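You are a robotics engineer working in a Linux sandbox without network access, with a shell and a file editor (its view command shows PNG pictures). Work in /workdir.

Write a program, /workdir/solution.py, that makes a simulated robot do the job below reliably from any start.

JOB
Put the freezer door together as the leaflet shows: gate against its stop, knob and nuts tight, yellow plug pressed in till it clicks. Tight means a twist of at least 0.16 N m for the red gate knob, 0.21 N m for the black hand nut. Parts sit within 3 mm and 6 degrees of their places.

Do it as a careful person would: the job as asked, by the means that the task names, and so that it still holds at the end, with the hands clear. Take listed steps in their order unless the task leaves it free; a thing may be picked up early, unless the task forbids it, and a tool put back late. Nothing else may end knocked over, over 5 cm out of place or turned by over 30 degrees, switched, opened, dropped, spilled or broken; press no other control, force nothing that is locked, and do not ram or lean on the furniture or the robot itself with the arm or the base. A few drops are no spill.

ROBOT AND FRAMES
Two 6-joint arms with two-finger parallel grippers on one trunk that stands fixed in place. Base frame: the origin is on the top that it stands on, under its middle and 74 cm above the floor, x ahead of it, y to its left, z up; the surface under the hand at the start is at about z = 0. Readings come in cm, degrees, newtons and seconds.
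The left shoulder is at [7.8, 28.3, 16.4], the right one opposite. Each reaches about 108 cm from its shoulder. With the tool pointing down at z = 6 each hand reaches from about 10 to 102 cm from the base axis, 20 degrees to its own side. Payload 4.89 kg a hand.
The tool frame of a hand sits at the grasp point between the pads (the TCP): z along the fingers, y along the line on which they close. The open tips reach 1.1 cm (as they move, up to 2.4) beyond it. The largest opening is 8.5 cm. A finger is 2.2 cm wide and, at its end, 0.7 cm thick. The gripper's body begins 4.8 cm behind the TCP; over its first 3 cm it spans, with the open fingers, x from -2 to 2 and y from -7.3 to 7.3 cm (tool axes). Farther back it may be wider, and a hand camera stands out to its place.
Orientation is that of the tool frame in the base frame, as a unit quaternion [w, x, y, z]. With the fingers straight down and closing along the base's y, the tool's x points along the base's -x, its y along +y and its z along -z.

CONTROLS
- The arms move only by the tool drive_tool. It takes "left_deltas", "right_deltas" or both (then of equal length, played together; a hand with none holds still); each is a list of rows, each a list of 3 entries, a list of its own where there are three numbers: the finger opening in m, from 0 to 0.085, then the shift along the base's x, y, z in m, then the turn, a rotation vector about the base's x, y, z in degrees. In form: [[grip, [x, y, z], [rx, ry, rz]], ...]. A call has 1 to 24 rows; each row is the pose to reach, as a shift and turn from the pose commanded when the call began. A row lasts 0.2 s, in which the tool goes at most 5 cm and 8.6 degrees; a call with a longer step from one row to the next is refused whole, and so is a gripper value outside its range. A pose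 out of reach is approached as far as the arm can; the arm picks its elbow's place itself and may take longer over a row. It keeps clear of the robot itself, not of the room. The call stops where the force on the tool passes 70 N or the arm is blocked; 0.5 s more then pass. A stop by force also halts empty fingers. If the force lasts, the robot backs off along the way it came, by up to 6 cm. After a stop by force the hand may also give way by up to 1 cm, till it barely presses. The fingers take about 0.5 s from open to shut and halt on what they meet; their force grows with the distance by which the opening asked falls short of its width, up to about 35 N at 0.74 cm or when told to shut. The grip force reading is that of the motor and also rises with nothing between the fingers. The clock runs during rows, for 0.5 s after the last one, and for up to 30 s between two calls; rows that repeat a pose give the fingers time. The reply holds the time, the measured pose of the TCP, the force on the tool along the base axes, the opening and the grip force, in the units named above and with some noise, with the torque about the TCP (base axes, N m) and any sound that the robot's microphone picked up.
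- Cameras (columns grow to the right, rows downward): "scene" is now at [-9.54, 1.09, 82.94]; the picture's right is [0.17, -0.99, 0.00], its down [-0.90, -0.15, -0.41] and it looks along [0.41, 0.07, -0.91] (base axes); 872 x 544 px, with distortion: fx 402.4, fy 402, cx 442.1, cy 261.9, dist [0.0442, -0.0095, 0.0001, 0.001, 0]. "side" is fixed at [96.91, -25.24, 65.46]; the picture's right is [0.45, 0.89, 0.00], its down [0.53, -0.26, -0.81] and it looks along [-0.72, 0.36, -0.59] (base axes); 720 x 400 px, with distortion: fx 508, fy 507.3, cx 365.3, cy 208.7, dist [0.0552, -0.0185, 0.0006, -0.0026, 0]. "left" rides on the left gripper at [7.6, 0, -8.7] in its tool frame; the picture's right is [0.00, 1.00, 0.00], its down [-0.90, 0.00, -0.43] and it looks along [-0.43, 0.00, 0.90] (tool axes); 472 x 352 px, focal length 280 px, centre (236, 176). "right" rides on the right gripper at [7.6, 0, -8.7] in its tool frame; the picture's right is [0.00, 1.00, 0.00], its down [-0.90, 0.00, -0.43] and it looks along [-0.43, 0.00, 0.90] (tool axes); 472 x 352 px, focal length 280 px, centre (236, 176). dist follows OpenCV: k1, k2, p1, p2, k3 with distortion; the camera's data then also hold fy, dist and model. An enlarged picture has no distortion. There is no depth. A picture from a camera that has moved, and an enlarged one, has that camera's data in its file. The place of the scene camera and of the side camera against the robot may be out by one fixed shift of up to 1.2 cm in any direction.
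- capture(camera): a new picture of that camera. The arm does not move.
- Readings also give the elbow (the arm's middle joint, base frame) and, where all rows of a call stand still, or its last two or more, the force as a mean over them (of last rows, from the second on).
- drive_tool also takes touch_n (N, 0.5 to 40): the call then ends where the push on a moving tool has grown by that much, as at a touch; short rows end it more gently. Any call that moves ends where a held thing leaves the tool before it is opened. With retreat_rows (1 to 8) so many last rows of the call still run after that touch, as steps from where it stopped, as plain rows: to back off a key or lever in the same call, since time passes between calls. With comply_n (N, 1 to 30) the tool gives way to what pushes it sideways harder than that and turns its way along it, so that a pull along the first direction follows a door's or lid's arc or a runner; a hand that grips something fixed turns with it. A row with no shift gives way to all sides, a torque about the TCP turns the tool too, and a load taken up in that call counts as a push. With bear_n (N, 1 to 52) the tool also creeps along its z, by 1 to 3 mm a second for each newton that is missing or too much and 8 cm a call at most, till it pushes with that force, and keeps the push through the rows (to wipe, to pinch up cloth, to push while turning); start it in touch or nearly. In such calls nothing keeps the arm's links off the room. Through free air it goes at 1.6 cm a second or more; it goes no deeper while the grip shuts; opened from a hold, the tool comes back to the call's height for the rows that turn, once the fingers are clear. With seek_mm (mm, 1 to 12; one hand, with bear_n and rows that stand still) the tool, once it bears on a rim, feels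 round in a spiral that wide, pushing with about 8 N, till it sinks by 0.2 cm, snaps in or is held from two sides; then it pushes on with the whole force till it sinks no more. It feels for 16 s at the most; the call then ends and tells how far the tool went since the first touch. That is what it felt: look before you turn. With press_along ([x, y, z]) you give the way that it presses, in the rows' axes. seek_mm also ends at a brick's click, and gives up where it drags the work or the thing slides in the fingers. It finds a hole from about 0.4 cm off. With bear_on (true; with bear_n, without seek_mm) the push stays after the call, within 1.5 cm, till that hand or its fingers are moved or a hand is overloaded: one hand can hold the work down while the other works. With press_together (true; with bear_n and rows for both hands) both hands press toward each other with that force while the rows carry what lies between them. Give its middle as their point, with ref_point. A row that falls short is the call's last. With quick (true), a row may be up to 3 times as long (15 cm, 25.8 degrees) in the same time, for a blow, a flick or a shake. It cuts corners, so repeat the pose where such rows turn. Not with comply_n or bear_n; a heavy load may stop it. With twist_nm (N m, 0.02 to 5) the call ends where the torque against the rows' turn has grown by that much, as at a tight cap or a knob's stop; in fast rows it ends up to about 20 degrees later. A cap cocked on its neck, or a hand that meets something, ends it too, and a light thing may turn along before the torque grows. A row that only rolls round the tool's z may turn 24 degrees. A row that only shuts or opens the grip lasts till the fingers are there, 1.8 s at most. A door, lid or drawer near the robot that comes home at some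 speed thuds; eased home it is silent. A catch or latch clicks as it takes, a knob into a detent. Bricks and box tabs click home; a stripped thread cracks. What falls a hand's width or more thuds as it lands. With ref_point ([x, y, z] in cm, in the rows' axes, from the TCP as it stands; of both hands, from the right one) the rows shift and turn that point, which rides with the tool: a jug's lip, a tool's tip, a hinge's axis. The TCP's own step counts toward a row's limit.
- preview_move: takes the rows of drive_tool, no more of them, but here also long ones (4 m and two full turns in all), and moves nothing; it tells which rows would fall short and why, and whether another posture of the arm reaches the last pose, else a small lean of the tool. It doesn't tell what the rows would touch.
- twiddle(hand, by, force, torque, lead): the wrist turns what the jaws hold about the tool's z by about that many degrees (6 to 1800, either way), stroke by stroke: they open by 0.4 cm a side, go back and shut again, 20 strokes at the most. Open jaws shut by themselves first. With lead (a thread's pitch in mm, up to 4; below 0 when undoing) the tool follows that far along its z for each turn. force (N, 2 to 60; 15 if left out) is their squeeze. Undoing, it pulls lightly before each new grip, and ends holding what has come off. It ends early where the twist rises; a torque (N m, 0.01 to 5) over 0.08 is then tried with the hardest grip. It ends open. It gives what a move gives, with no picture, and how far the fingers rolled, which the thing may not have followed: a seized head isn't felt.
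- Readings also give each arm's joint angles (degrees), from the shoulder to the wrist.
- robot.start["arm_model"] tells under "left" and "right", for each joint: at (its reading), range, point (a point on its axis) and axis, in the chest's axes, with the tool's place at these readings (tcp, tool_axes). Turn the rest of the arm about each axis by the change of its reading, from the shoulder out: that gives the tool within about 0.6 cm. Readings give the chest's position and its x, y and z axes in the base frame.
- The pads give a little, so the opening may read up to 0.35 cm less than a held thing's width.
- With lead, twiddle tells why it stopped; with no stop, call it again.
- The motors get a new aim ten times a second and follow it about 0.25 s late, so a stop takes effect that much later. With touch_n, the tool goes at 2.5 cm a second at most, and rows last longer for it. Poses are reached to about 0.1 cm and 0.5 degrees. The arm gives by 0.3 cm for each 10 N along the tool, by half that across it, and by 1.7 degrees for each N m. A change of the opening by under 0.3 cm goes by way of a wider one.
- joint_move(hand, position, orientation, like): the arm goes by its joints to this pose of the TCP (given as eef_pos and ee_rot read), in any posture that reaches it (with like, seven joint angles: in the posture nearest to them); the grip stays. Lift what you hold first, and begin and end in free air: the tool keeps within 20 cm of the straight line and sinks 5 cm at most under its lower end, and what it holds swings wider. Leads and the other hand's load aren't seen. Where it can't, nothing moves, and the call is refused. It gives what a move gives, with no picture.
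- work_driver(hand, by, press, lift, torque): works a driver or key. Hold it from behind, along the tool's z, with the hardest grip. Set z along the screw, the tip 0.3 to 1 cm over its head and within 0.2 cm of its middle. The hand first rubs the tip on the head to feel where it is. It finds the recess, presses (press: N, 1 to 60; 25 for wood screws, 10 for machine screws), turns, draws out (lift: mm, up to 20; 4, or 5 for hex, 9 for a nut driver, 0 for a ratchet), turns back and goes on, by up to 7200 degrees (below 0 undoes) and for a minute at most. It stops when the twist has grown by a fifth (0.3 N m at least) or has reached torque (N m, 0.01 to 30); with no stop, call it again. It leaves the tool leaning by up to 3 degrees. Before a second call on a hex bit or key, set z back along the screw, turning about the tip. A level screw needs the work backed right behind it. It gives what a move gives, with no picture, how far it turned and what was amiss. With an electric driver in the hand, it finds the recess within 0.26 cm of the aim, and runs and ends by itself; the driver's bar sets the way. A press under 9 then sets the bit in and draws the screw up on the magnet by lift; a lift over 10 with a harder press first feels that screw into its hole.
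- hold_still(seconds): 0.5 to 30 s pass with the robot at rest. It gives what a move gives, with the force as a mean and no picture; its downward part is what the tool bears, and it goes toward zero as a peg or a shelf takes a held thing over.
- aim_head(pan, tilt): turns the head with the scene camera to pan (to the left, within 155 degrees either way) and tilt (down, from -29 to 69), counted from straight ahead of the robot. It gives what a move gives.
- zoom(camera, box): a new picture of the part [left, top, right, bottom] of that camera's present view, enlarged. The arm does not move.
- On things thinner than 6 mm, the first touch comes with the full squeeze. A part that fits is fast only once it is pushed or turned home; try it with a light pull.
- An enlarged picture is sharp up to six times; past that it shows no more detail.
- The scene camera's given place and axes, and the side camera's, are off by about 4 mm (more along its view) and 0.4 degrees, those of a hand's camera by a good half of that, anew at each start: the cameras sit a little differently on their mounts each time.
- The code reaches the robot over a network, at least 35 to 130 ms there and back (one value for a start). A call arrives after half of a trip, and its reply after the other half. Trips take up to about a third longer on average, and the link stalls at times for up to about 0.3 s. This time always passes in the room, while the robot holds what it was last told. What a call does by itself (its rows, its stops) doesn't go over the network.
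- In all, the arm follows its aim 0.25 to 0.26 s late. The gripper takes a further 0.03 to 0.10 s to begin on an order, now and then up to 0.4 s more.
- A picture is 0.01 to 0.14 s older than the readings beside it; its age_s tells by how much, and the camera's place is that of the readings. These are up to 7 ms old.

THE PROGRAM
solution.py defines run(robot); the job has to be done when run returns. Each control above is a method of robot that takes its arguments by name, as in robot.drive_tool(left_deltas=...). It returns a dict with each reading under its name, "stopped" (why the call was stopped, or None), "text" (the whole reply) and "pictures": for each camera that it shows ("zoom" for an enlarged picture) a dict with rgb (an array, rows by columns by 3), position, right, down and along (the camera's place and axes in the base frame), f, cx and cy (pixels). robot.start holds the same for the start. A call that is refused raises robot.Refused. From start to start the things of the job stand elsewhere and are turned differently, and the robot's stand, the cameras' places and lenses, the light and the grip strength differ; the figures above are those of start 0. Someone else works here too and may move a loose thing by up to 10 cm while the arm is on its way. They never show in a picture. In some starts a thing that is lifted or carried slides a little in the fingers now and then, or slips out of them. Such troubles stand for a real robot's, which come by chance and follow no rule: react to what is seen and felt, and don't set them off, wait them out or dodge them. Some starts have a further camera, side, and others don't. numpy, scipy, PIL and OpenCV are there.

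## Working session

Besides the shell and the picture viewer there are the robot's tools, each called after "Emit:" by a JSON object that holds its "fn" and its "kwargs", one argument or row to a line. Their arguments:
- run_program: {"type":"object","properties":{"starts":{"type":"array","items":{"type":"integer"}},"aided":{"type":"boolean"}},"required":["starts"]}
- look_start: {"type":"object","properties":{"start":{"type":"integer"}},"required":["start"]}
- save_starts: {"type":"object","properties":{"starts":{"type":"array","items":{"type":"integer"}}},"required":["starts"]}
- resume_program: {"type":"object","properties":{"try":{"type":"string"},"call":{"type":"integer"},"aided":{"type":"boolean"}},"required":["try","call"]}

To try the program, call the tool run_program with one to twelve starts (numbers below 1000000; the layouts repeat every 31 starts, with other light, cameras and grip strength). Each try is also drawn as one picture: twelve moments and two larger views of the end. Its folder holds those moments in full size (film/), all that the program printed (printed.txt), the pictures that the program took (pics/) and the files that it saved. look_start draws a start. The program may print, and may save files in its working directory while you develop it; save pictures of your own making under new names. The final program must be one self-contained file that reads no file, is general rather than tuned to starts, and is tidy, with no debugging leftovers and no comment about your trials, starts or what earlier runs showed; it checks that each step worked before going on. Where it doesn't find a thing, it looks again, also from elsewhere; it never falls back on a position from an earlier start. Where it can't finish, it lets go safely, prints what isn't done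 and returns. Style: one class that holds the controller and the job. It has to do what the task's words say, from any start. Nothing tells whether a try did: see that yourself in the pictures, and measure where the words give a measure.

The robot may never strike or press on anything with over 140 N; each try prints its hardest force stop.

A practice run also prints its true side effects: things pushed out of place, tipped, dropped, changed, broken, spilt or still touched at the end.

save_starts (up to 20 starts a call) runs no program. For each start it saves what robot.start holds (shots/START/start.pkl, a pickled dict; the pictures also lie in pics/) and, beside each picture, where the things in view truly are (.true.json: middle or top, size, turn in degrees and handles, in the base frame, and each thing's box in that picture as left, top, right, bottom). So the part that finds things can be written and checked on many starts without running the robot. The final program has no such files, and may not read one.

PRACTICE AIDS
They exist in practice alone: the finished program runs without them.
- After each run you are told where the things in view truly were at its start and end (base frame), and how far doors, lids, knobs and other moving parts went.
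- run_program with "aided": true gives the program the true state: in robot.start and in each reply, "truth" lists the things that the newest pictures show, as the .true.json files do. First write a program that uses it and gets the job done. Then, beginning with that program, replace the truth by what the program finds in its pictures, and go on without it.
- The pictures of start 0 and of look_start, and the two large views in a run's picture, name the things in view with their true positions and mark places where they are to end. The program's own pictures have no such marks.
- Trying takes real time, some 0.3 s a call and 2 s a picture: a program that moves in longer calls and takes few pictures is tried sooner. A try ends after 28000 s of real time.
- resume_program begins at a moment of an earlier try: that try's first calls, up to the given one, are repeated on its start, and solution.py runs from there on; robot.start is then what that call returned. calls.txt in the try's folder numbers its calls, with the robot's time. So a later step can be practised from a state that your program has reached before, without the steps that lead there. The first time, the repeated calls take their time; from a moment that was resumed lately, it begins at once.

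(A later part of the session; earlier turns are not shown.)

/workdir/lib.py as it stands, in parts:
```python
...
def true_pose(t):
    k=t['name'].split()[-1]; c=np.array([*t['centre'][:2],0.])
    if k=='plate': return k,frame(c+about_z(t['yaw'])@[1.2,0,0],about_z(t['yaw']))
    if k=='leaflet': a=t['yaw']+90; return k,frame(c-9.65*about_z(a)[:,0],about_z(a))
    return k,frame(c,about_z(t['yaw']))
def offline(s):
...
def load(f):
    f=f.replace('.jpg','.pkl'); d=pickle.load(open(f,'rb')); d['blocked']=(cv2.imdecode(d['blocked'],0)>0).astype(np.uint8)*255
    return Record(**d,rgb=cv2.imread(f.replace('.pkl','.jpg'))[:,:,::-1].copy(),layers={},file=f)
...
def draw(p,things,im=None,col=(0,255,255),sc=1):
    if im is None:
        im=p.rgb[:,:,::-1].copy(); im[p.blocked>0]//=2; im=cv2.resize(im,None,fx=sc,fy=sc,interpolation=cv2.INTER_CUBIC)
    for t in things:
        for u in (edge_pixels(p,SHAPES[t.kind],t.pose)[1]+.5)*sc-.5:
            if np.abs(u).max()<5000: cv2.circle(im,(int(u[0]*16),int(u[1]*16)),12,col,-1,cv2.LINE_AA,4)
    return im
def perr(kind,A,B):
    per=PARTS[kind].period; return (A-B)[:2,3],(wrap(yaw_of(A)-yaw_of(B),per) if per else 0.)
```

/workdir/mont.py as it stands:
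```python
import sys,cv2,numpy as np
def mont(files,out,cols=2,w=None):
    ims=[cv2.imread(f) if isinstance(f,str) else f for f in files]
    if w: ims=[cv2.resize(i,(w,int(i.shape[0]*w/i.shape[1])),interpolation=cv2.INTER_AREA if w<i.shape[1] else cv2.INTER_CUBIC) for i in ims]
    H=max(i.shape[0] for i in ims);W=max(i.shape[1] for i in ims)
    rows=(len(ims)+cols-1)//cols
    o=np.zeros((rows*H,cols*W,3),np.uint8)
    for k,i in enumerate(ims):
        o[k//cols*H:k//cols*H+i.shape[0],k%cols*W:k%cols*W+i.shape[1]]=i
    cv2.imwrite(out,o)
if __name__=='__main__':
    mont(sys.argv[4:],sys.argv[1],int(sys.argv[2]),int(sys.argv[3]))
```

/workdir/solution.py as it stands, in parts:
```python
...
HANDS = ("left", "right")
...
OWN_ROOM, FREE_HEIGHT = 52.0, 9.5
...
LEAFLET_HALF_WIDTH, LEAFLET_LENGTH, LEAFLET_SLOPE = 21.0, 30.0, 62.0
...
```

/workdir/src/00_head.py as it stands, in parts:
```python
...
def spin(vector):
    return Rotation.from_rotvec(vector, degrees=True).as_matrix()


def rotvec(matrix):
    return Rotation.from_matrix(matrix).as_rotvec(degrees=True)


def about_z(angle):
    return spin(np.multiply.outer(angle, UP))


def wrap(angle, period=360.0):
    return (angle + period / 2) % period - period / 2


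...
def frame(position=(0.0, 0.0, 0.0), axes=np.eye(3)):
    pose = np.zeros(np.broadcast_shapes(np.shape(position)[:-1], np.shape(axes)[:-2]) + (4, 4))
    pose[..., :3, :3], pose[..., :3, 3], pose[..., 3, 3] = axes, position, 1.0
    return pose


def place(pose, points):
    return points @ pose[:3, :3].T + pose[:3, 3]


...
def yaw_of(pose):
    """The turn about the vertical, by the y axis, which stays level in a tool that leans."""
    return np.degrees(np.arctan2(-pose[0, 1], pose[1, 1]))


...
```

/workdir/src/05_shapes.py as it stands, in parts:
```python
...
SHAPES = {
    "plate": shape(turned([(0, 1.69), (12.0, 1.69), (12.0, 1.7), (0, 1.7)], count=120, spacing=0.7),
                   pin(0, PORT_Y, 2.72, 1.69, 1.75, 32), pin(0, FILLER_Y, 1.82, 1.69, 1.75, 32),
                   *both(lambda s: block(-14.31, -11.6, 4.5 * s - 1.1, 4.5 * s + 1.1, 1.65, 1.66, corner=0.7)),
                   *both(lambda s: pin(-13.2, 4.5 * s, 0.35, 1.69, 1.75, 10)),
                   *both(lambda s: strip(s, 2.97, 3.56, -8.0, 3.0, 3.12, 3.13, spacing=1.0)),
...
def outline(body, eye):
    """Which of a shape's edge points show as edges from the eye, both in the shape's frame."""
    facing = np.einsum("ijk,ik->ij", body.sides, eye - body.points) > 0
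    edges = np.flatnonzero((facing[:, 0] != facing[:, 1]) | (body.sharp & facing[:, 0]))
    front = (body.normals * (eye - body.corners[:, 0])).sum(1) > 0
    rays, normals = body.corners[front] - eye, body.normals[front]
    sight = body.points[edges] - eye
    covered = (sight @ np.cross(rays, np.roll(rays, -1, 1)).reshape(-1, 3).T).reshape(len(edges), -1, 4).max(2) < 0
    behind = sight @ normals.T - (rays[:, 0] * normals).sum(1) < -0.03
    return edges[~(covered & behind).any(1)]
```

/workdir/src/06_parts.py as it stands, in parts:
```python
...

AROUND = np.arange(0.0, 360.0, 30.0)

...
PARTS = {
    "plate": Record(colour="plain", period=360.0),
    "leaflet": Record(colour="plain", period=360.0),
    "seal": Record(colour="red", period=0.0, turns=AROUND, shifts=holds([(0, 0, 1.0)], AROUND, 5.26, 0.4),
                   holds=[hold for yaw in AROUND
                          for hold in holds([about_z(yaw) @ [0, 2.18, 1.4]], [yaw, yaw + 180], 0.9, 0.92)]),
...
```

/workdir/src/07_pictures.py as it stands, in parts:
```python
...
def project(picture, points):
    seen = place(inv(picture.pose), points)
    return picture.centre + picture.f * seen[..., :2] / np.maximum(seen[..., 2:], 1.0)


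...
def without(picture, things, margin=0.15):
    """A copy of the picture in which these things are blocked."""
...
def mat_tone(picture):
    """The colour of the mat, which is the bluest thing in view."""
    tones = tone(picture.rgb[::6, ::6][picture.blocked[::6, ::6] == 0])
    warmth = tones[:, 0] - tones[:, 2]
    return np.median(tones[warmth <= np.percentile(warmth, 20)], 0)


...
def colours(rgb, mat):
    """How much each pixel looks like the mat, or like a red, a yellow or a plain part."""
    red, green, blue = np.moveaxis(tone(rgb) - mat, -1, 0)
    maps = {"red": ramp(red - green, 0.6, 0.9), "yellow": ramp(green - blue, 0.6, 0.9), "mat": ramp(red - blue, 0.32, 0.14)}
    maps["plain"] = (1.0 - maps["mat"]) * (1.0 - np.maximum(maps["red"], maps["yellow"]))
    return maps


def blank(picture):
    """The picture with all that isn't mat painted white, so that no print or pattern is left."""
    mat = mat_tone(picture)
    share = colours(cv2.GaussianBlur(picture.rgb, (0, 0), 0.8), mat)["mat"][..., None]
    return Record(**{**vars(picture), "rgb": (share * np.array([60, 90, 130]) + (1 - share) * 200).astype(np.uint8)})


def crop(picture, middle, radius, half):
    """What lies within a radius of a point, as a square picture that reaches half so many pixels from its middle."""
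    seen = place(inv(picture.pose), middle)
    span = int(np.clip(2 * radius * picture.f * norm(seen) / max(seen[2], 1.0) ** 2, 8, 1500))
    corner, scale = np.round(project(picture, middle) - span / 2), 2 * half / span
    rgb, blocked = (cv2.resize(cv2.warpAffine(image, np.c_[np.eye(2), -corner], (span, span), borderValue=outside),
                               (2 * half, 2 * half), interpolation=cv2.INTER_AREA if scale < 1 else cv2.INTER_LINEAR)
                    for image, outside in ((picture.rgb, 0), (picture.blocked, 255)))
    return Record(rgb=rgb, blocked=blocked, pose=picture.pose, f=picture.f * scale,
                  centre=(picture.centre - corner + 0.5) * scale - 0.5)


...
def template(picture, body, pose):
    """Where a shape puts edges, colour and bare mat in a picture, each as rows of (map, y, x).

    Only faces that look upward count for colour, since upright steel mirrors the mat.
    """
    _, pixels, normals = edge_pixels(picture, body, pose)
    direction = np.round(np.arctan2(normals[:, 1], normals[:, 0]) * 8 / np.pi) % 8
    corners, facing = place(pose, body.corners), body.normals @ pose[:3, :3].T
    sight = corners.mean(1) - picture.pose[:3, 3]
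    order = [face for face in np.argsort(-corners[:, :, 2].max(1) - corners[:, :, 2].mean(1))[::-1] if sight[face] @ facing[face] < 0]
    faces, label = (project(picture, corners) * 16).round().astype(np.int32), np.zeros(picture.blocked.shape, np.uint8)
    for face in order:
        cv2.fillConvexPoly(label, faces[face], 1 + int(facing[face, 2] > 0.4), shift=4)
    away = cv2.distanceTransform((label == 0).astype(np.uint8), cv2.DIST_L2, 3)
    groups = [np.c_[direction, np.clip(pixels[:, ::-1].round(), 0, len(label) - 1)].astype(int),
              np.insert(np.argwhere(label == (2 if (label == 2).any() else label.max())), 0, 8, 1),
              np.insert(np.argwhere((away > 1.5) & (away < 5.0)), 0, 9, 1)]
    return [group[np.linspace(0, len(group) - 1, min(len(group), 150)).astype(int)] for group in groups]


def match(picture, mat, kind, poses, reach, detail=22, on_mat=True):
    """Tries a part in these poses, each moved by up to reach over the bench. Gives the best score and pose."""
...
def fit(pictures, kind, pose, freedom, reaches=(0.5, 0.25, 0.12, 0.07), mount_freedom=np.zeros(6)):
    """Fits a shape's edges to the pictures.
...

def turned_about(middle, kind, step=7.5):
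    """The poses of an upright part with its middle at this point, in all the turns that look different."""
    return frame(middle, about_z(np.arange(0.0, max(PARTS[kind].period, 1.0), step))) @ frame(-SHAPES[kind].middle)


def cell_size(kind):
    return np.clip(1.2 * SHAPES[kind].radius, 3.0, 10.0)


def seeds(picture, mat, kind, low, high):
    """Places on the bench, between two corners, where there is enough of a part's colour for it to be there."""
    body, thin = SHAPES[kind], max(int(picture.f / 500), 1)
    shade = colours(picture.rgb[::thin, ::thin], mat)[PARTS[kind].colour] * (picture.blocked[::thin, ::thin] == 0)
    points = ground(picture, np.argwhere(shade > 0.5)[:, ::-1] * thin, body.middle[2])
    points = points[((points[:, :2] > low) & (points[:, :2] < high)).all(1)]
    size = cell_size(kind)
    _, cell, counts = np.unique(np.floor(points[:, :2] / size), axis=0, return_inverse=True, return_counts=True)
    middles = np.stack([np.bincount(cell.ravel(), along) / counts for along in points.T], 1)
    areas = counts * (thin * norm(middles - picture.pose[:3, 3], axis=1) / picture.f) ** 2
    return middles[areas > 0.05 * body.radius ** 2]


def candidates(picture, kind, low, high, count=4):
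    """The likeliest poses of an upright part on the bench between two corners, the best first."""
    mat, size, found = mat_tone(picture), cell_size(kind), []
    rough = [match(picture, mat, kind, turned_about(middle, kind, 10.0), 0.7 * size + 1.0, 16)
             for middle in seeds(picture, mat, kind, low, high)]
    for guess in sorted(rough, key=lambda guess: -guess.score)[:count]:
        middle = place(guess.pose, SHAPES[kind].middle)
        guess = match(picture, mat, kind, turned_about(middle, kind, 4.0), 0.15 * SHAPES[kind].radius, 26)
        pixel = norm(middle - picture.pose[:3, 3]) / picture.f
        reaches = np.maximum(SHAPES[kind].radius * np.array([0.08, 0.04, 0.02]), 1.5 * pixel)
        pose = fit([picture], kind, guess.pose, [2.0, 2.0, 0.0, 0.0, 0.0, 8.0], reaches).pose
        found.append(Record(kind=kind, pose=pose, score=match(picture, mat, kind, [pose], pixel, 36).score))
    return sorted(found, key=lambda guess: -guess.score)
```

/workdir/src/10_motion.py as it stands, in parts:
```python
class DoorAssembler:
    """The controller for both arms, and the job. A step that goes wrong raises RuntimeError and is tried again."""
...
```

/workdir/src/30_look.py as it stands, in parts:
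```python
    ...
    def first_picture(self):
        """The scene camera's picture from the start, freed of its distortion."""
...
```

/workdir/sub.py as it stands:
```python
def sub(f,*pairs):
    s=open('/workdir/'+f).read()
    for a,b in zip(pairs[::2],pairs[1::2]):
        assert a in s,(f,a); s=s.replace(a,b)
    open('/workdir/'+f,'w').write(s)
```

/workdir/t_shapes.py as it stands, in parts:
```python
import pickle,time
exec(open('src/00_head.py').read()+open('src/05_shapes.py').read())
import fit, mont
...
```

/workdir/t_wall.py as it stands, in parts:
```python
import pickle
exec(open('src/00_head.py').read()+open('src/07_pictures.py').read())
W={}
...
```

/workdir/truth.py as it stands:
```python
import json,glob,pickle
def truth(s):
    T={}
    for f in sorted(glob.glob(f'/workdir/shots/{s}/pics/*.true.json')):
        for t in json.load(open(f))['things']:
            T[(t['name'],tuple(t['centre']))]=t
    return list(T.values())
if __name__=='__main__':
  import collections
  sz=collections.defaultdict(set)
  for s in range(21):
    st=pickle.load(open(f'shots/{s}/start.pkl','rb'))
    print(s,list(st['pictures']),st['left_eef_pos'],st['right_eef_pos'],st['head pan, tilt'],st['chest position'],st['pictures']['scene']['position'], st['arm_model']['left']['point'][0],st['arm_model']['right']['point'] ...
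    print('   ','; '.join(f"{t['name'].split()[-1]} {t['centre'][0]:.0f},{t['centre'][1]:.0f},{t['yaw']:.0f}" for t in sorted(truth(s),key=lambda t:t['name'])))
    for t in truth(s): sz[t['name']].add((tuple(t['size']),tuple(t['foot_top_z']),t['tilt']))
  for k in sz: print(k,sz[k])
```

```bash
cd /workdir && python3 - <<'E'
from sub import sub
s=open('src/07_pictures.py').read()
s=s[:s.index('def blank(')]+s[s.index('def crop('):]
s+='''

def mat_lookup(picture):
    """A function that tells for points in space how much the picture shows mat there, or NaN if it can't be seen."""
    shown = np.pad(np.where(picture.blocked > 0, np.nan, colours(picture.rgb, mat_tone(picture))["mat"]), 1, constant_values=np.nan)
    return lambda points: shown[tuple(np.moveaxis(
        np.clip(project(picture, points)[..., ::-1] + 1.5, 0, np.array(shown.shape) - 1).astype(int), -1, 0))]


def find_leaflet(picture):
    """The leaflet's pose: where the mat ends along its foot and the lower parts of both of its sides."""
    on_mat, best = mat_lookup(picture), np.array([20.0, 0.0, 0.0])
    rim = [(0.0, y, -1.0, 0.0) for y in np.linspace(-18.0, 18.0, 8)]
    rim += [(x, side * LEAFLET_HALF_WIDTH, 0.0, side) for side, x in product((1.0, -1.0), np.linspace(3.0, 12.0, 6))]
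    rim = np.array(rim).reshape(-1, 2, 2) @ spin([0.0, -LEAFLET_SLOPE, 0.0])[:, :2].T
    for counts, pitch in (((17, 17, 22), 3.0), ((5, 5, 5), 1.0), ((5, 5, 5), 0.4)):
        grid = best + np.array(list(product(*(range(-count, count + 1) for count in counts)))) * pitch * [1.0, 1.0, 2.7]
        outer, inner = (on_mat((rim[:, 0] + way * pitch * rim[:, 1]) @ about_z(-grid[:, 2]) + grid[:, None] * [1, 1, 0])
                        for way in (1.2, -1.2))
        best = grid[np.nan_to_num(outer - inner).mean(1).argmax()]
    return frame(best * [1, 1, 0], about_z(best[2]))


def bench_ends(picture):
    """How far the bench reaches to the right and to the left."""
    x, y = np.meshgrid(np.arange(10.0, 50.0), np.arange(OWN_ROOM - 4.0, 90.0), indexing="ij")
    on_mat, ends = mat_lookup(picture), []
    for side in (-1.0, 1.0):
        shown = on_mat(np.stack([x, side * y, 0.0 * x], 2))
        bench = (shown > 0.5).sum(0) > np.maximum((shown < 0.5).sum(0), 3)
        ends.append(side * max(y[0, np.argmin(np.r_[bench[:-1], False])], OWN_ROOM))
    return np.array(ends)
'''
open('src/07_pictures.py','w').write(s)
sub('src/06_parts.py','''    "leaflet": Record(colour="plain", period=360.0),
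''','')
E
cat > t_leaf.py <<'E'
from lib import *
from truth import truth
F=pickle.load(open('scenes.pkl','rb')); E={}
for s in range(21):
    st=pickle.load(open(f'shots/{s}/start.pkl','rb')); j=DoorAssembler(Record(start=st)); t0=time.time()
    T=[true_pose(t)[1] for t in truth(s) if 'leaf' in t['name']]; o=[]
    for p in (j.first_picture(),load(F[s])):
        R=find_leaflet(p); e=((R-T[0])[:2,3],wrap(yaw_of(R)-yaw_of(T[0]))) if T else (R[:2,3],yaw_of(R))
        o+=[e[0],'%.1f'%e[1],bench_ends(p),'|']
    E[s]=bench_ends(p); print(s,*o,'%.1fs'%(time.time()-t0))
pickle.dump(E,open('walls.pkl','wb'))
E
export OMP_NUM_THREADS=1; python3 t_leaf.py
```

```text
0 [0.15 0.4 ] 2.7 [-52.  60.] | [0.15 0.8 ] 0.0 [-52.  80.] | 1.2s
1 [-0.65 -0.7 ] -1.1 [-67.  74.] | [-0.65 -0.7 ] -1.1 [-67.  63.] | 1.0s
2 [-8.   8.8] 173.9 [-65.  52.] | [19.8 -8.4] 6.5 [-65.  66.] | 1.0s
3 [-0.06  0.89] -0.8 [-54.  61.] | [0.34 0.89] -1.3 [-71.  61.] | 1.0s
4 [0.31 0.46] 0.7 [-55.  70.] | [0.71 0.66] -0.9 [-62.  70.] | 1.1s
5 [-0.25  0.2 ] 0.0 [-66.  60.] | [-0.25  0.2 ] 0.0 [-66.  65.] | 1.4s
6 [1.21 0.84] 0.4 [-57.  67.] | [1.61 1.04] -0.7 [-66.  67.] | 1.5s
7 [-0.47 -0.11] 0.4 [-61.  70.] | [-0.87 -0.11] -0.2 [-61.  69.] | 1.7s
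8 [ 0.68 -0.42] -1.6 [-60.  67.] | [ 1.08 -0.42] -1.6 [-68.  65.] | 1.2s
9 [ 1.75 -0.3 ] 0.0 [-60.  52.] | [1.75 0.5 ] 0.0 [-72.  61.] | 1.1s
10 [2.54 0.04] -174.8 [-62.  68.] | [5.74 0.64] -165.1 [-62.  70.] | 1.2s
11 [ 1.31 -0.26] 1.5 [-72.  54.] | [ 1.11 -0.06] 1.5 [-72.  59.] | 1.1s
12 [0.91 0.14] -0.7 [-61.  52.] | [ 0.91 -0.26] 0.4 [-71.  60.] | 1.2s
13 [-0.32 -0.42] 0.0 [-64.  52.] | [ 0.08 -0.42] 0.0 [-72.  59.] | 1.1s
14 [ 0.65 -0.8 ] -0.5 [-52.  56.] | [ 0.65 -0.2 ] -0.5 [-78.  55.] | 1.2s
15 [ 0.54 -0.16] 0.7 [-62.  57.] | [ 0.54 -0.16] 0.7 [-62.  70.] | 1.1s
16 [-0.45 -0.23] 0.1 [-53.  55.] | [ 3.55 -0.03] 174.9 [-57.  74.] | 1.2s
17 [-0.49  0.16] 0.7 [-59.  68.] | [-0.49  0.16] -0.4 [-61.  70.] | 1.3s
18 [-0.57 -0.31] -0.7 [-60.  57.] | [-0.57 -0.71] 0.4 [-66.  64.] | 1.1s
19 [ 0.2  -0.19] 0.5 [-61.  69.] | [ 0.2  -0.19] -0.6 [-61.  69.] | 1.2s
20 [1.45 0.53] -1.2 [-74.  60.] | [1.85 0.53] -0.6 [-67.  66.] | 1.3s
```

```bash
cd /workdir && python3 - <<'E'
s=open('src/07_pictures.py').read()
s=s[:s.index('def find_leaflet(')]+'''def find_leaflet(pictures):
    """The pose of the leaflet, which faces the robot: the mat ends along its foot and the lower parts of its sides."""
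    lookups, best = [mat_lookup(picture) for picture in pictures], np.array([20.0, 0.0, 0.0])
    rim = [(0.0, y, -1.0, 0.0) for y in np.linspace(-18.0, 18.0, 8)]
    rim += [(x, side * LEAFLET_HALF_WIDTH, 0.0, side) for side, x in product((1.0, -1.0), np.linspace(3.0, 12.0, 6))]
    rim, outward = np.moveaxis(np.array(rim).reshape(-1, 2, 2) @ spin([0.0, -LEAFLET_SLOPE, 0.0])[:, :2].T, 1, 0)
    for counts, pitch in (((17, 17, 22), 3.0), ((5, 5, 5), 1.0), ((5, 5, 5), 0.4)):
        grid = best + np.array(list(product(*(range(-count, count + 1) for count in counts)))) * pitch * [1.0, 1.0, 2.7]
        grid = grid[np.abs(wrap(grid[:, 2] - np.degrees(np.arctan2(grid[:, 1], grid[:, 0])))) < 75.0]
        scores = 0.0
        for on_mat in lookups:
            outer, inner, deep = (on_mat((rim + way * outward) @ about_z(-grid[:, 2]) + grid[:, None] * [1, 1, 0])
                                  for way in (1.2 * pitch, -1.2 * pitch, -10.0))
            scores = scores + (np.nan_to_num(outer - inner) - np.nan_to_num(deep)).mean(1)
        best = grid[scores.argmax()]
    return frame(best * [1, 1, 0], about_z(best[2]))


'''+s[s.index('def bench_ends'):]
open('src/07_pictures.py','w').write(s)
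from sub import sub
sub('t_leaf.py','R=find_leaflet(p);','R=find_leaflet([p]);',",bench_ends(p),'|'",",'|'")
E
export OMP_NUM_THREADS=1; python3 t_leaf.py | awk '{printf "%s   ", $0; if (NR%2==0) print ""}'
cat > t_scene.py <<'E'
from lib import *
F=pickle.load(open('scenes.pkl','rb'))
for s in map(int,sys.argv[1:]):
    p=load(F[s]); t0=time.time(); L=offline(s).leaflet; T=[true_pose(t) for t in p.truth]; e=bench_ends(p)
    p=without(p,[Record(kind='leaflet',pose=L)],1.5); o=[]
    for kind in ('plate','gate','bar','chute','seal','neck','plug','knob','nut','spring'):
        t1=time.time(); R=candidates(p,kind,(-7,e[0]+1),(60,e[1]-1),5); got=[]
        for k,P in T:
            if k==kind:
                near=[c for c in R if norm((c.pose-P)[:2,3])<2.5 and abs(perr(k,c.pose,P)[1])<(31 if k=='nut' else 10)]; got+=near
                o.append(f'{kind[:4]} {near[0].score:.2f}' if near else f'{kind} MISSED')
        o[-1]+='/%.2f'%max([c.score for c in R if not any(c is g for g in got)]+[0])
        if got: p=without(p,got,.3)
    print(s,*o,'%.0fs'%(time.time()-t0),flush=True)
E
(python3 t_scene.py $(seq 0 10) > /tmp/f1.txt 2>&1 & python3 t_scene.py $(seq 11 20) > /tmp/f2.txt 2>&1; wait); cat /tmp/f1.txt /tmp/f2.txt
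```

```text
0 [0.15 0.4 ] 2.7 | [0.15 0.8 ] 0.0 | 0.9s   1 [-0.65 -0.7 ] -1.1 | [-0.65 -0.7 ] -1.1 | 0.7s   
2 [-8.   8.8] 173.9 | [-8.   8.8] 173.9 | 0.8s   3 [-0.06  0.89] -0.8 | [0.34 0.89] -1.3 | 0.8s   
4 [0.31 0.46] 0.7 | [0.71 0.66] -0.9 | 0.7s   5 [-0.25  0.2 ] 0.0 | [-0.25  0.2 ] 0.0 | 0.8s   
6 [1.21 0.84] 0.4 | [1.61 1.04] -0.7 | 0.7s   7 [-0.47 -0.11] 0.4 | [-0.87 -0.11] -0.2 | 0.7s   
8 [ 0.68 -0.42] -1.6 | [ 1.08 -0.42] -1.6 | 0.8s   9 [ 1.75 -0.3 ] 0.0 | [1.75 0.5 ] 0.0 | 0.7s   
10 [0.54 0.24] -0.9 | [0.94 0.24] -0.9 | 0.7s   11 [ 1.31 -0.26] 1.5 | [ 1.11 -0.06] 1.5 | 0.8s   
12 [0.91 0.14] -0.7 | [ 0.91 -0.26] 0.4 | 0.7s   13 [-0.32 -0.42] 0.0 | [ 0.08 -0.42] 0.0 | 0.7s   
14 [ 0.65 -0.8 ] -0.5 | [ 0.65 -0.2 ] -0.5 | 0.8s   15 [ 0.54 -0.16] 0.7 | [ 0.54 -0.16] 0.7 | 0.7s   
16 [-0.45 -0.23] 0.1 | [-0.45 -0.23] 0.1 | 0.7s   17 [-0.49  0.16] 0.7 | [-0.49  0.16] -0.4 | 0.8s   
18 [-0.57 -0.31] -0.7 | [-0.57 -0.71] 0.4 | 0.7s   19 [ 0.2  -0.19] 0.5 | [ 0.2  -0.19] -0.6 | 0.7s   
20 [1.45 0.53] -1.2 | [1.85 0.53] -0.6 | 0.8s   
Still running in the background as job /tmp/bash_jobs.1000/c28e3e12a54c (pid 1712).
```

```bash
cat /tmp/f1.txt /tmp/f2.txt; free -m | head -2; top -bn1 | head -12 | tail -6
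```

```text
0 plat 0.63/0.00 gate 0.77/0.21 bar 0.80/0.38 chut 0.65/0.32 seal 0.87/0.07 neck 0.67/0.16 plug 0.64/0.00 knob 0.72/0.00 nut 0.87 nut 0.87/0.00 spri 0.58 spri 0.56/0.00 57s
1 plat 0.62/0.00 gate 0.81/0.27 bar 0.88/0.22 chut 0.47/0.40 seal 0.85/0.00 neck 0.72/0.28 plug 0.77/0.00 knob 0.74/0.00 nut 0.80 nut 0.82/0.00 spri 0.63 spri 0.60/0.00 54s
2 plat 0.65/0.00 gate 0.79/0.23 bar 0.82/0.26 chut 0.67/0.19 seal 0.78/0.08 neck 0.84/0.15 plug 0.56/0.00 knob 0.74/0.00 nut 0.78 nut 0.77/0.00 spri 0.22 spri 0.54/0.00 79s
3 plat 0.62/0.00 gate 0.80/0.33 bar 0.76/0.00 chut 0.42/0.36 seal 0.82/0.09 neck 0.64/0.29 plug 0.59/0.00 knob 0.65/0.00 nut 0.84 nut 0.83/0.00 spri 0.57 spri 0.51/0.00 51s
4 plat 0.61/0.00 gate 0.79/0.20 bar 0.77/0.35 chut 0.59/0.37 seal 0.83/0.00 neck 0.73/0.17 plug 0.71/0.00 knob 0.80/0.00 nut 0.86 nut 0.84/0.00 spri 0.60 spri 0.56/0.00 51s
5 plat 0.62/0.00 gate 0.82/0.31 bar 0.79/0.36 chut 0.47/0.43 seal 0.88/0.00 neck 0.74/0.25 plug 0.74/0.00 knob 0.76/0.00 nut 0.84 nut 0.85/0.00 spri 0.66 spri 0.68/0.00 47s
6 plat 0.60/0.00 gate 0.81/0.22 bar 0.87/0.20 chut 0.51/0.23 seal 0.79/0.00 neck 0.76/0.22 plug 0.69/0.00 knob 0.71/0.00 nut 0.85 nut 0.84/0.00 spri 0.59 spri 0.56/0.00 50s
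7 plat 0.55/0.00 gate 0.78/0.33 bar 0.81/0.36 chut 0.67/0.38 seal 0.84/0.06 neck 0.69/0.00 plug 0.78/0.00 knob 0.78/0.00 nut 0.82 nut 0.85/0.00 spri 0.63 spri 0.52/0.00 50s
8 plat 0.56/0.00 gate 0.82/0.19 bar 0.90/0.24 chut 0.67/0.19 seal 0.81/0.00 neck 0.74/0.19 plug 0.67/0.00 knob 0.75/0.00 nut 0.85 nut 0.83/0.00 spri 0.58 spri 0.66/0.00 50s
9 plat 0.59/0.00 gate 0.77/0.21 bar 0.86/0.43 chut 0.57/0.21 seal 0.73/0.00 neck 0.47/0.21 plug 0.63/0.00 knob 0.75/0.00 nut 0.86 nut 0.83/0.00 spri 0.54 spri 0.65/0.19 52s
11 plat 0.64/0.00 gate 0.79/0.31 bar 0.83/0.35 chut 0.51/0.35 seal 0.87/0.07 neck 0.75/0.27 plug 0.74/0.00 knob 0.83/0.00 nut 0.85 nut 0.84/0.00 spri 0.69 spri 0.63/0.22 69s
12 plat 0.63/0.00 gate 0.84/0.26 bar 0.84/0.25 chut 0.62/0.31 seal 0.87/0.00 neck 0.80/0.19 plug 0.75/0.00 knob 0.79/0.00 nut 0.85 nut 0.83/0.00 spri 0.67 spri 0.39/0.00 49s
13 plat 0.60/0.00 gate 0.80/0.33 bar 0.88/0.19 chut 0.63/0.32 seal 0.85/0.06 neck 0.59/0.20 plug 0.61/0.00 knob 0.71/0.00 nut 0.83 nut 0.81/0.00 spri 0.61 spri 0.59/0.00 62s
14 plat 0.59/0.00 gate 0.79/0.00 bar 0.89/0.00 chut 0.47/0.30 seal 0.56/0.00 neck 0.72/0.15 plug 0.59/0.00 knob 0.73/0.00 nut 0.83 nut 0.82/0.00 spri 0.52 spri 0.65/0.00 50s
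15 plat 0.60/0.00 gate 0.81/0.27 bar 0.83/0.35 chut 0.47/0.42 seal 0.88/0.00 neck 0.67/0.21 plug 0.71/0.00 knob 0.75/0.00 nut 0.78 nut 0.83/0.00 spri 0.67 spri 0.54/0.00 52s
16 plat 0.57/0.00 gate 0.81/0.26 bar 0.85/0.27 chut 0.55/0.28 seal 0.85/0.00 neck 0.72/0.15 plug 0.78/0.00 knob 0.81/0.00 nut 0.84 nut 0.85/0.00 spri 0.59 spri 0.63/0.00 50s
17 plat 0.56/0.00 gate 0.78/0.37 bar 0.82/0.39 chut 0.49/0.46 seal 0.89/0.00 neck 0.74/0.24 plug 0.76/0.00 knob 0.80/0.00 nut 0.83 nut 0.85/0.00 spri 0.67 spri 0.59/0.00 50s
18 plat 0.57/0.00 gate 0.83/0.00 bar 0.77/0.15 chut 0.47/0.23 seal 0.86/0.00 neck 0.73/0.16 plug 0.74/0.00 knob 0.72/0.00 nut 0.82 nut 0.84/0.00 spri 0.56 spri 0.59/0.24 52s
19 plat 0.55/0.00 gate 0.79/0.00 bar 0.89/0.35 chut 0.73/0.45 seal 0.86/0.06 neck 0.75/0.17 plug 0.75/0.00 knob 0.78/0.00 nut 0.85 nut 0.76/0.00 spri 0.55 spri 0.65/0.00 58s
20 plat 0.61/0.00 gate 0.76/0.26 bar 0.87/0.31 chut 0.56/0.23 seal 0.83/0.00 neck 0.41/0.22 plug 0.68/0.00 knob 0.75/0.00 nut 0.84 nut 0.85/0.00 spri 0.24 spri 0.61/0.22 46s
               total        used        free      shared  buff/cache   available
Mem:            3984         424        3281          13         501        3560
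  PID USER      PR  NI    VIRT    RES    SHR S  %CPU  %MEM     TIME+ COMMAND
 1720 agent     20   0  533256 158100  49988 R  99.0   3.9   9:25.69 python3.13
    1 root      10 -10   65952  13216  10116 S   0.0   0.3   0:10.07 process_a+
    2 root      20   0       0      0      0 S   0.0   0.0   0:00.00 kthreadd
    3 root      20   0       0      0      0 S   0.0   0.0   0:00.00 pool_work+
    4 root       0 -20       0      0      0 I   0.0   0.0   0:00.00 kworker/R+
```

```bash
cd /workdir && python3 - <<'E'
from sub import sub
s=open('src/07_pictures.py').read()
a=s.index('def candidates('); b=s.index('def mat_lookup')
s=s[:a]+'''def settle(picture, mat, kind, pose):
    """A part's pose on the bench, refined from a near one, and its score."""
    body = SHAPES[kind]
    pixel = norm(place(pose, body.middle) - picture.pose[:3, 3]) / picture.f
    reaches = np.maximum(np.sqrt(body.radius) * np.array([0.2, 0.1, 0.05]), 1.5 * pixel)
    pose = fit([picture], kind, pose, LEVEL, reaches).pose
    return Record(kind=kind, pose=pose, score=match(picture, mat, kind, [pose], 0.0, 36).score)


def candidates(picture, kind, low, high):
    """The likeliest poses of an upright part on the bench between two corners, the best first."""
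    mat, body, period, found = mat_tone(picture), SHAPES[kind], PARTS[kind].period, []
    turns = np.arange(0.0, max(period, 1.0), 15.0)
    rough = [match(picture, mat, kind, turned_about(frame(middle - body.middle), kind, turns), 0.7 * cell_size(kind) + 1.0, 14)
             for middle in seeds(picture, mat, kind, low, high)]
    for guess in sorted(rough, key=lambda guess: -guess.score):
        middle = place(guess.pose, body.middle)
        if len(found) < 4 and all(norm(place(other.pose, body.middle) - middle) > 0.6 * body.radius for other in found):
            turns = np.arange(0.0, max(period, 1.0), 6.0)
            pose = match(picture, mat, kind, turned_about(guess.pose, kind, turns), 0.25 * body.radius, 26).pose
            found.append(settle(picture, mat, kind, pose))
    return sorted(found, key=lambda guess: -guess.score)


'''+s[b:]
open('src/07_pictures.py','w').write(s)
sub('src/07_pictures.py','''def turned_about(middle, kind, step=7.5):
    """The poses of an upright part with its middle at this point, in all the turns that look different."""
    return frame(middle, about_z(np.arange(0.0, max(PARTS[kind].period, 1.0), step))) @ frame(-SHAPES[kind].middle)
''','''def turned_about(pose, kind, angles):
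    """A part's pose, turned by each angle about the vertical through its middle."""
    middle = place(pose, SHAPES[kind].middle)
    return frame(middle, about_z(np.asarray(angles, float))) @ frame(-middle) @ pose
''','''    sight = corners.mean(1) - picture.pose[:3, 3]
    order = [face for face in np.argsort(-corners[:, :, 2].max(1) - corners[:, :, 2].mean(1))[::-1] if sight[face] @ facing[face] < 0]
    faces, label = (project(picture, corners) * 16).round().astype(np.int32), np.zeros(picture.blocked.shape, np.uint8)
    for face in order:
        cv2.fillConvexPoly(label, faces[face], 1 + int(facing[face, 2] > 0.4), shift=4)
''','''    front = np.flatnonzero(((corners[:, 0] - picture.pose[:3, 3]) * facing).sum(1) < 0)
    front = front[np.argsort(corners[front, :, 2].max(1) + corners[front, :, 2].mean(1))]
    label = np.zeros(picture.blocked.shape, np.uint8)
    for face, upward in zip((project(picture, corners[front]) * 16).astype(np.int32), (facing[front, 2] > 0.4).tolist()):
        cv2.fillConvexPoly(label, face, 1 + upward, shift=4)
''','''    body, thin = SHAPES[kind], max(int(picture.f / 500), 1)
''','''    body, thin = SHAPES[kind], max(int(picture.f / picture.pose[2, 3] / 6), 1)
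''')
sub('src/06_parts.py','''AROUND = np''','''# The doubt about a pose, as three shifts and three turns, of a thing that is known to stand level.
LEVEL = (2.0, 2.0, 0.0, 0.0, 0.0, 8.0)

AROUND = np''')
sub('t_scene.py',"('plate','gate','bar','chute','seal','neck','plug','knob','nut','spring')","('plate','seal','plug','knob','nut','neck','gate','bar','chute','spring')")
E
export OMP_NUM_THREADS=1; python3 -m cProfile -s tottime t_scene.py 17 2>&1 | head -18 | cut -c1-170
```

```text
         536617 function calls (521400 primitive calls) in 1.306 seconds

   Ordered by: internal time

   ncalls  tottime  percall  cumtime  percall filename:lineno(function)
        2    0.139    0.070    0.164    0.082 <string>:417(tone)
        1    0.103    0.103    0.308    0.308 <string>:432(colours)
    67/64    0.092    0.001    0.098    0.002 {built-in method _imp.create_dynamic}
      380    0.068    0.000    0.068    0.000 {built-in method marshal.loads}
      752    0.047    0.000    0.047    0.000 {method 'read' of '_io.BufferedReader' objects}
        1    0.045    0.045    0.045    0.045 {imread}
    397/1    0.036    0.000    1.308    1.308 {built-in method builtins.exec}
       89    0.030    0.000    0.030    0.000 {method 'copy' of 'numpy.ndarray' objects}
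      192    0.027    0.000    0.027    0.000 {method 'astype' of 'numpy.ndarray' objects}
        3    0.026    0.009    0.041    0.014 <string>:428(ramp)
    67/49    0.026    0.000    0.077    0.002 {built-in method _imp.exec_dynamic}
        1    0.020    0.020    0.020    0.020 {imdecode}
      380    0.017    0.000    0.086    0.000 <frozen importlib._bootstrap_external>:779(_compile_bytecode)
```

```bash
cd /workdir && export OMP_NUM_THREADS=1; python3 t_scene.py 17 2>&1 | tail -8
```

```text
Traceback (most recent call last):
  File "/workdir/t_scene.py", line 7, in <module>
    t1=time.time(); R=candidates(p,kind,(-7,e[0]+1),(60,e[1]-1),5); got=[]
                      ~~~~~~~~~~^^^^^^^^^^^^^^^^^^^^^^^^^^^^^^^^^^
TypeError: candidates() takes 4 positional arguments but 5 were given
```

```bash
cd /workdir && export OMP_NUM_THREADS=1; sed -i 's/(60,e\[1\]-1),5)/(60,e[1]-1))/' t_scene.py; python3 -m cProfile -s tottime t_scene.py 17 2>&1 | head -18 | cut -c1-170
```

```text
17 plat 0.54/0.19 seal 0.88/0.07 plug 0.74/0.00 knob 0.76/0.00 nut 0.83 nut 0.85/0.31 neck 0.74/0.25 gate 0.78/0.35 bar 0.82/0.36 chut 0.49/0.44 spri 0.67 spri 0.60/0.20 
         3408489 function calls (3393272 primitive calls) in 29.848 seconds

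   Ordered by: internal time

   ncalls  tottime  percall  cumtime  percall filename:lineno(function)
    56893   17.155    0.000   17.155    0.000 {method 'reduce' of 'numpy.ufunc' objects}
     3963    3.562    0.001   20.462    0.005 <string>:294(outline)
     3765    0.651    0.000   23.722    0.006 <string>:471(template)
   560080    0.591    0.000    0.591    0.000 {fillConvexPoly}
    31027    0.465    0.000    0.465    0.000 <string>:64(place)
    15060    0.460    0.000    0.779    0.000 <string>:503(<genexpr>)
      838    0.432    0.001    0.432    0.001 {warpAffine}
      419    0.299    0.001    0.801    0.002 <string>:452(evidence)
      430    0.287    0.001    0.658    0.002 <string>:432(colours)
    17984    0.235    0.000    0.467    0.000 _linalg.py:557(inv)
      838    0.229    0.000    0.229    0.000 {resize}
    12995    0.220    0.000    0.727    0.000 <string>:376(project)
```

```bash
cd /workdir && export OMP_NUM_THREADS=1; python3 - <<'E'
from sub import sub
sub('src/05_shapes.py','''    sight = body.points[edges] - eye
    covered = (sight @ np.cross(rays, np.roll(rays, -1, 1)).reshape(-1, 3).T).reshape(len(edges), -1, 4).max(2) < 0
''','''    sight = body.points[edges] - eye
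    covered = (sight @ np.cross(rays, np.roll(rays, -1, 1)).transpose(1, 2, 0) < 0).all(0)
''')
E
python3 t_scene.py 17 5 15 2
cat > t_hand.py <<'E'
from lib import *
import mont
rng=np.random.default_rng(0); ims=[]; E={}
for d in sys.argv[1:]:
    M={}; out=[]
    for h in HANDS:
        P=[load(f) for f in sorted(glob.glob(f'{d}/p*_{h}_plate.pkl'))]; t0=time.time()
        T=[true_pose(t)[1] for t in P[0].truth if 'plate' in t['name']][0]
        g=frame([*rng.uniform(-1.5,1.5,2),0])@T@frame(axes=about_z(rng.uniform(-3,3)))
        g=match(P[1],mat_tone(P[1]),'plate',turned_about(g,'plate',np.arange(-6,7,2)),3.0,50)
        r=fit(P,'plate',g.pose,LEVEL,(.9,.5,.25,.12,.07),[.4,.4,.4,.5,.5,.5]); M[h]=r.mount
        e=perr('plate',r.pose,T); print(d[5:],h[0],len(P),'%.2f'%g.score,e[0],'%.2f'%e[1],'mount',r.mount[:3,3],rotvec(r.mount[:3,:3]),'seen %.2f agree %.2f %.1fs'%(r.seen,r.agree,time.time()-t0))
    for f in sorted(glob.glob(f'{d}/p*.pkl')):
        p=load(f); k=p.tag
        if k in('plate','parked','start'): continue
        p.pose=p.pose@M[p.cam]; T=min([true_pose(t)[1] for t in p.truth if t['name'].endswith(k)],key=lambda T:norm(project(p,T[:3,3])-[236,176]))
        c=candidates(p,k,T[:2,3]-9,T[:2,3]+9); c=[x for x in c if norm((x.pose-T)[:2,3])<3] 
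        if not c: out.append(k+' MISSED'); ims.append(draw(p,[])); continue
        r=fit([p],k,c[0].pose,LEVEL,(.15,.07)); e=perr(k,r.pose,T); E.setdefault(k,[]).append([*(p.tools[p.cam][:2,:2].T@e[0]),e[1],c[0].score,r.agree])
        if norm(e[0])>.12 or abs(e[1])>(4 if k=='nut' else 1.5) or c[0].score<.4: out.append(f'{k} {e[0]} {e[1]:.1f} s{c[0].score:.2f}'); ims.append(draw(p,[r]))
    if out: print('   ',*out)
for k,v in E.items(): v=np.array(v); print(k,len(v),'mean',v.mean(0),'sd',v.std(0)[:3],'min',v.min(0)[3:])
if ims: mont.mont(ims[:12],'/tmp/m.png',4)
E
python3 t_hand.py runs/022* runs/023*
```

```text
17 plat 0.54/0.19 seal 0.88/0.07 plug 0.74/0.00 knob 0.76/0.00 nut 0.83 nut 0.85/0.31 neck 0.74/0.25 gate 0.78/0.35 bar 0.82/0.36 chut 0.49/0.44 spri 0.67 spri 0.60/0.20 10s
5 plat 0.63/0.20 seal 0.89/0.07 plug 0.73/0.00 knob 0.74/0.00 nut 0.85 nut 0.86/0.35 neck 0.75/0.24 gate 0.81/0.33 bar 0.81/0.37 chut 0.47/0.43 spri 0.65 spri 0.66/0.19 9s
15 plat 0.51/0.19 seal 0.88/0.07 plug 0.69/0.00 knob 0.73/0.00 nut 0.77 nut 0.84/0.33 neck 0.68/0.28 gate 0.81/0.27 bar 0.84/0.35 chut 0.48/0.42 spri 0.63 spri 0.54/0.21 11s
2 plat 0.66/0.20 seal 0.75/0.07 plug 0.55/0.00 knob 0.66/0.00 nut 0.80 nut 0.77/0.32 neck 0.83/0.17 gate 0.80/0.25 bar 0.80/0.24 chut 0.67/0.20 spri 0.20 spri 0.54/0.19 16s
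022_start14 l 4 0.51 [-0.04 -0.05] -0.32 mount [-0.09  0.01 -0.25] [-0.25 -0.03 -0.01] seen 0.92 agree 0.86 0.4s
022_start14 r 4 0.45 [-0.02 -0.05] -0.61 mount [-0.08  0.12 -0.31] [-0.17 -0.14  0.1 ] seen 0.92 agree 0.90 0.5s
022_start19 l 4 0.49 [-0.02 -0.01] 0.47 mount [0.25 0.13 0.24] [ 0.2  -0.03 -0.02] seen 0.92 agree 0.80 0.5s
022_start19 r 4 0.38 [-0.02  0.  ] 0.04 mount [ 0.03 -0.03  0.47] [ 0.12 -0.1  -0.04] seen 0.93 agree 0.82 0.5s
022_start2 l 4 0.50 [ 0.01 -0.03] -0.10 mount [ 0.15  0.03 -0.18] [-0.1  -0.3  -0.23] seen 0.92 agree 0.86 0.7s
022_start2 r 4 0.50 [0.01 0.01] -0.06 mount [ 0.09 -0.05  0.19] [ 0.14 -0.23 -0.09] seen 0.93 agree 0.79 0.7s
023_start0 l 4 0.50 [-0.01  0.02] -0.21 mount [ 0.14 -0.   -0.4 ] [0.22 0.06 0.05] seen 0.93 agree 0.87 0.7s
023_start0 r 4 0.49 [-0.  0.] -0.28 mount [-0.01  0.16  0.16] [ 0.14 -0.18  0.01] seen 0.93 agree 0.84 0.5s
023_start1 l 4 0.52 [ 0.03 -0.05] 0.41 mount [ 0.08 -0.25  0.15] [0.19 0.27 0.  ] seen 0.93 agree 0.85 0.4s
023_start1 r 4 0.50 [ 0.01 -0.06] 0.23 mount [ 0.21  0.34 -0.08] [ 0.35  0.02 -0.05] seen 0.92 agree 0.83 0.4s
023_start3 l 4 0.51 [0.   0.03] -0.25 mount [ 0.1   0.2  -0.13] [ 0.3  -0.09 -0.  ] seen 0.92 agree 0.86 0.4s
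023_start3 r 4 0.54 [0.   0.03] -0.19 mount [-0.03  0.37 -0.2 ] [-0.15 -0.12 -0.04] seen 0.92 agree 0.90 0.5s
023_start4 l 4 0.48 [0.01 0.03] 0.07 mount [ 0.07 -0.03  0.15] [ 0.25 -0.06 -0.02] seen 0.93 agree 0.86 0.4s
023_start4 r 4 0.48 [-0.01  0.04] -0.21 mount [-0.13 -0.01 -0.7 ] [ 0.14 -0.2  -0.13] seen 0.92 agree 0.84 0.4s
023_start5 l 4 0.56 [0.01 0.02] -0.30 mount [0.16 0.15 0.31] [ 0.3  -0.12  0.08] seen 0.92 agree 0.87 0.4s
023_start5 r 4 0.48 [0.01 0.03] -0.24 mount [-0.05  0.03 -0.08] [ 0.14 -0.12 -0.04] seen 0.92 agree 0.89 0.4s
023_start6 l 4 0.47 [0.03 0.02] -0.03 mount [-0.03  0.07  0.23] [-0.03 -0.15  0.18] seen 0.92 agree 0.86 0.5s
023_start6 r 4 0.48 [0.03 0.03] -0.15 mount [ 0.04 -0.05  0.07] [-0.13 -0.14 -0.02] seen 0.92 agree 0.90 0.4s
023_start7 l 4 0.51 [-0.05 -0.05] -0.42 mount [ 0.17  0.33 -0.46] [ 0.01 -0.14 -0.08] seen 0.93 agree 0.87 0.5s
023_start7 r 4 0.48 [-0.03 -0.04] -0.67 mount [0.21 0.   0.52] [ 0.11 -0.24 -0.12] seen 0.92 agree 0.88 0.5s
023_start8 l 4 0.50 [-0.02  0.05] -0.18 mount [ 0.19  0.14 -0.46] [ 0.07 -0.26 -0.2 ] seen 0.93 agree 0.87 0.6s
023_start8 r 4 0.55 [-0.03  0.04] -0.39 mount [ 0.25 -0.01 -0.  ] [-0.09 -0.03 -0.08] seen 0.93 agree 0.90 0.6s
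023_start9 l 4 0.46 [-0.01  0.02] -0.10 mount [-0.11 -0.12 -0.23] [-0.13 -0.05  0.02] seen 0.92 agree 0.89 0.5s
023_start9 r 4 0.43 [-0.    0.01] -0.07 mount [-0.11 -0.04 -0.05] [ 0.08 -0.1  -0.  ] seen 0.93 agree 0.90 0.5s
gate 12 mean [ 0.01  0.01 -0.03  0.77  0.85] sd [0.03 0.04 0.31] min [0.53 0.74]
bar 11 mean [-0.    0.01  0.2   0.89  0.98] sd [0.03 0.04 0.27] min [0.81 0.96]
seal 12 mean [-0.01  0.02  0.    0.73  0.87] sd [0.03 0.04 0.  ] min [0.45 0.77]
spring 24 mean [-0.01  0.02  0.    0.61  0.85] sd [0.04 0.04 0.  ] min [0.54 0.67]
chute 12 mean [0.01 0.02 0.05 0.64 0.89] sd [0.04 0.03 0.41] min [0.6 0.8]
nut 23 mean [-0.    0.    0.13  0.8   0.92] sd [0.03 0.03 0.59] min [0.74 0.8 ]
plug 11 mean [-0.02  0.02  0.    0.83  0.8 ] sd [0.03 0.04 0.  ] min [0.76 0.77]
neck 12 mean [-0.01  0.    0.    0.66  0.92] sd [0.04 0.03 0.  ] min [0.61 0.82]
knob 11 mean [-0.04 -0.01  0.    0.84  0.94] sd [0.04 0.03 0.  ] min [0.76 0.86]
```

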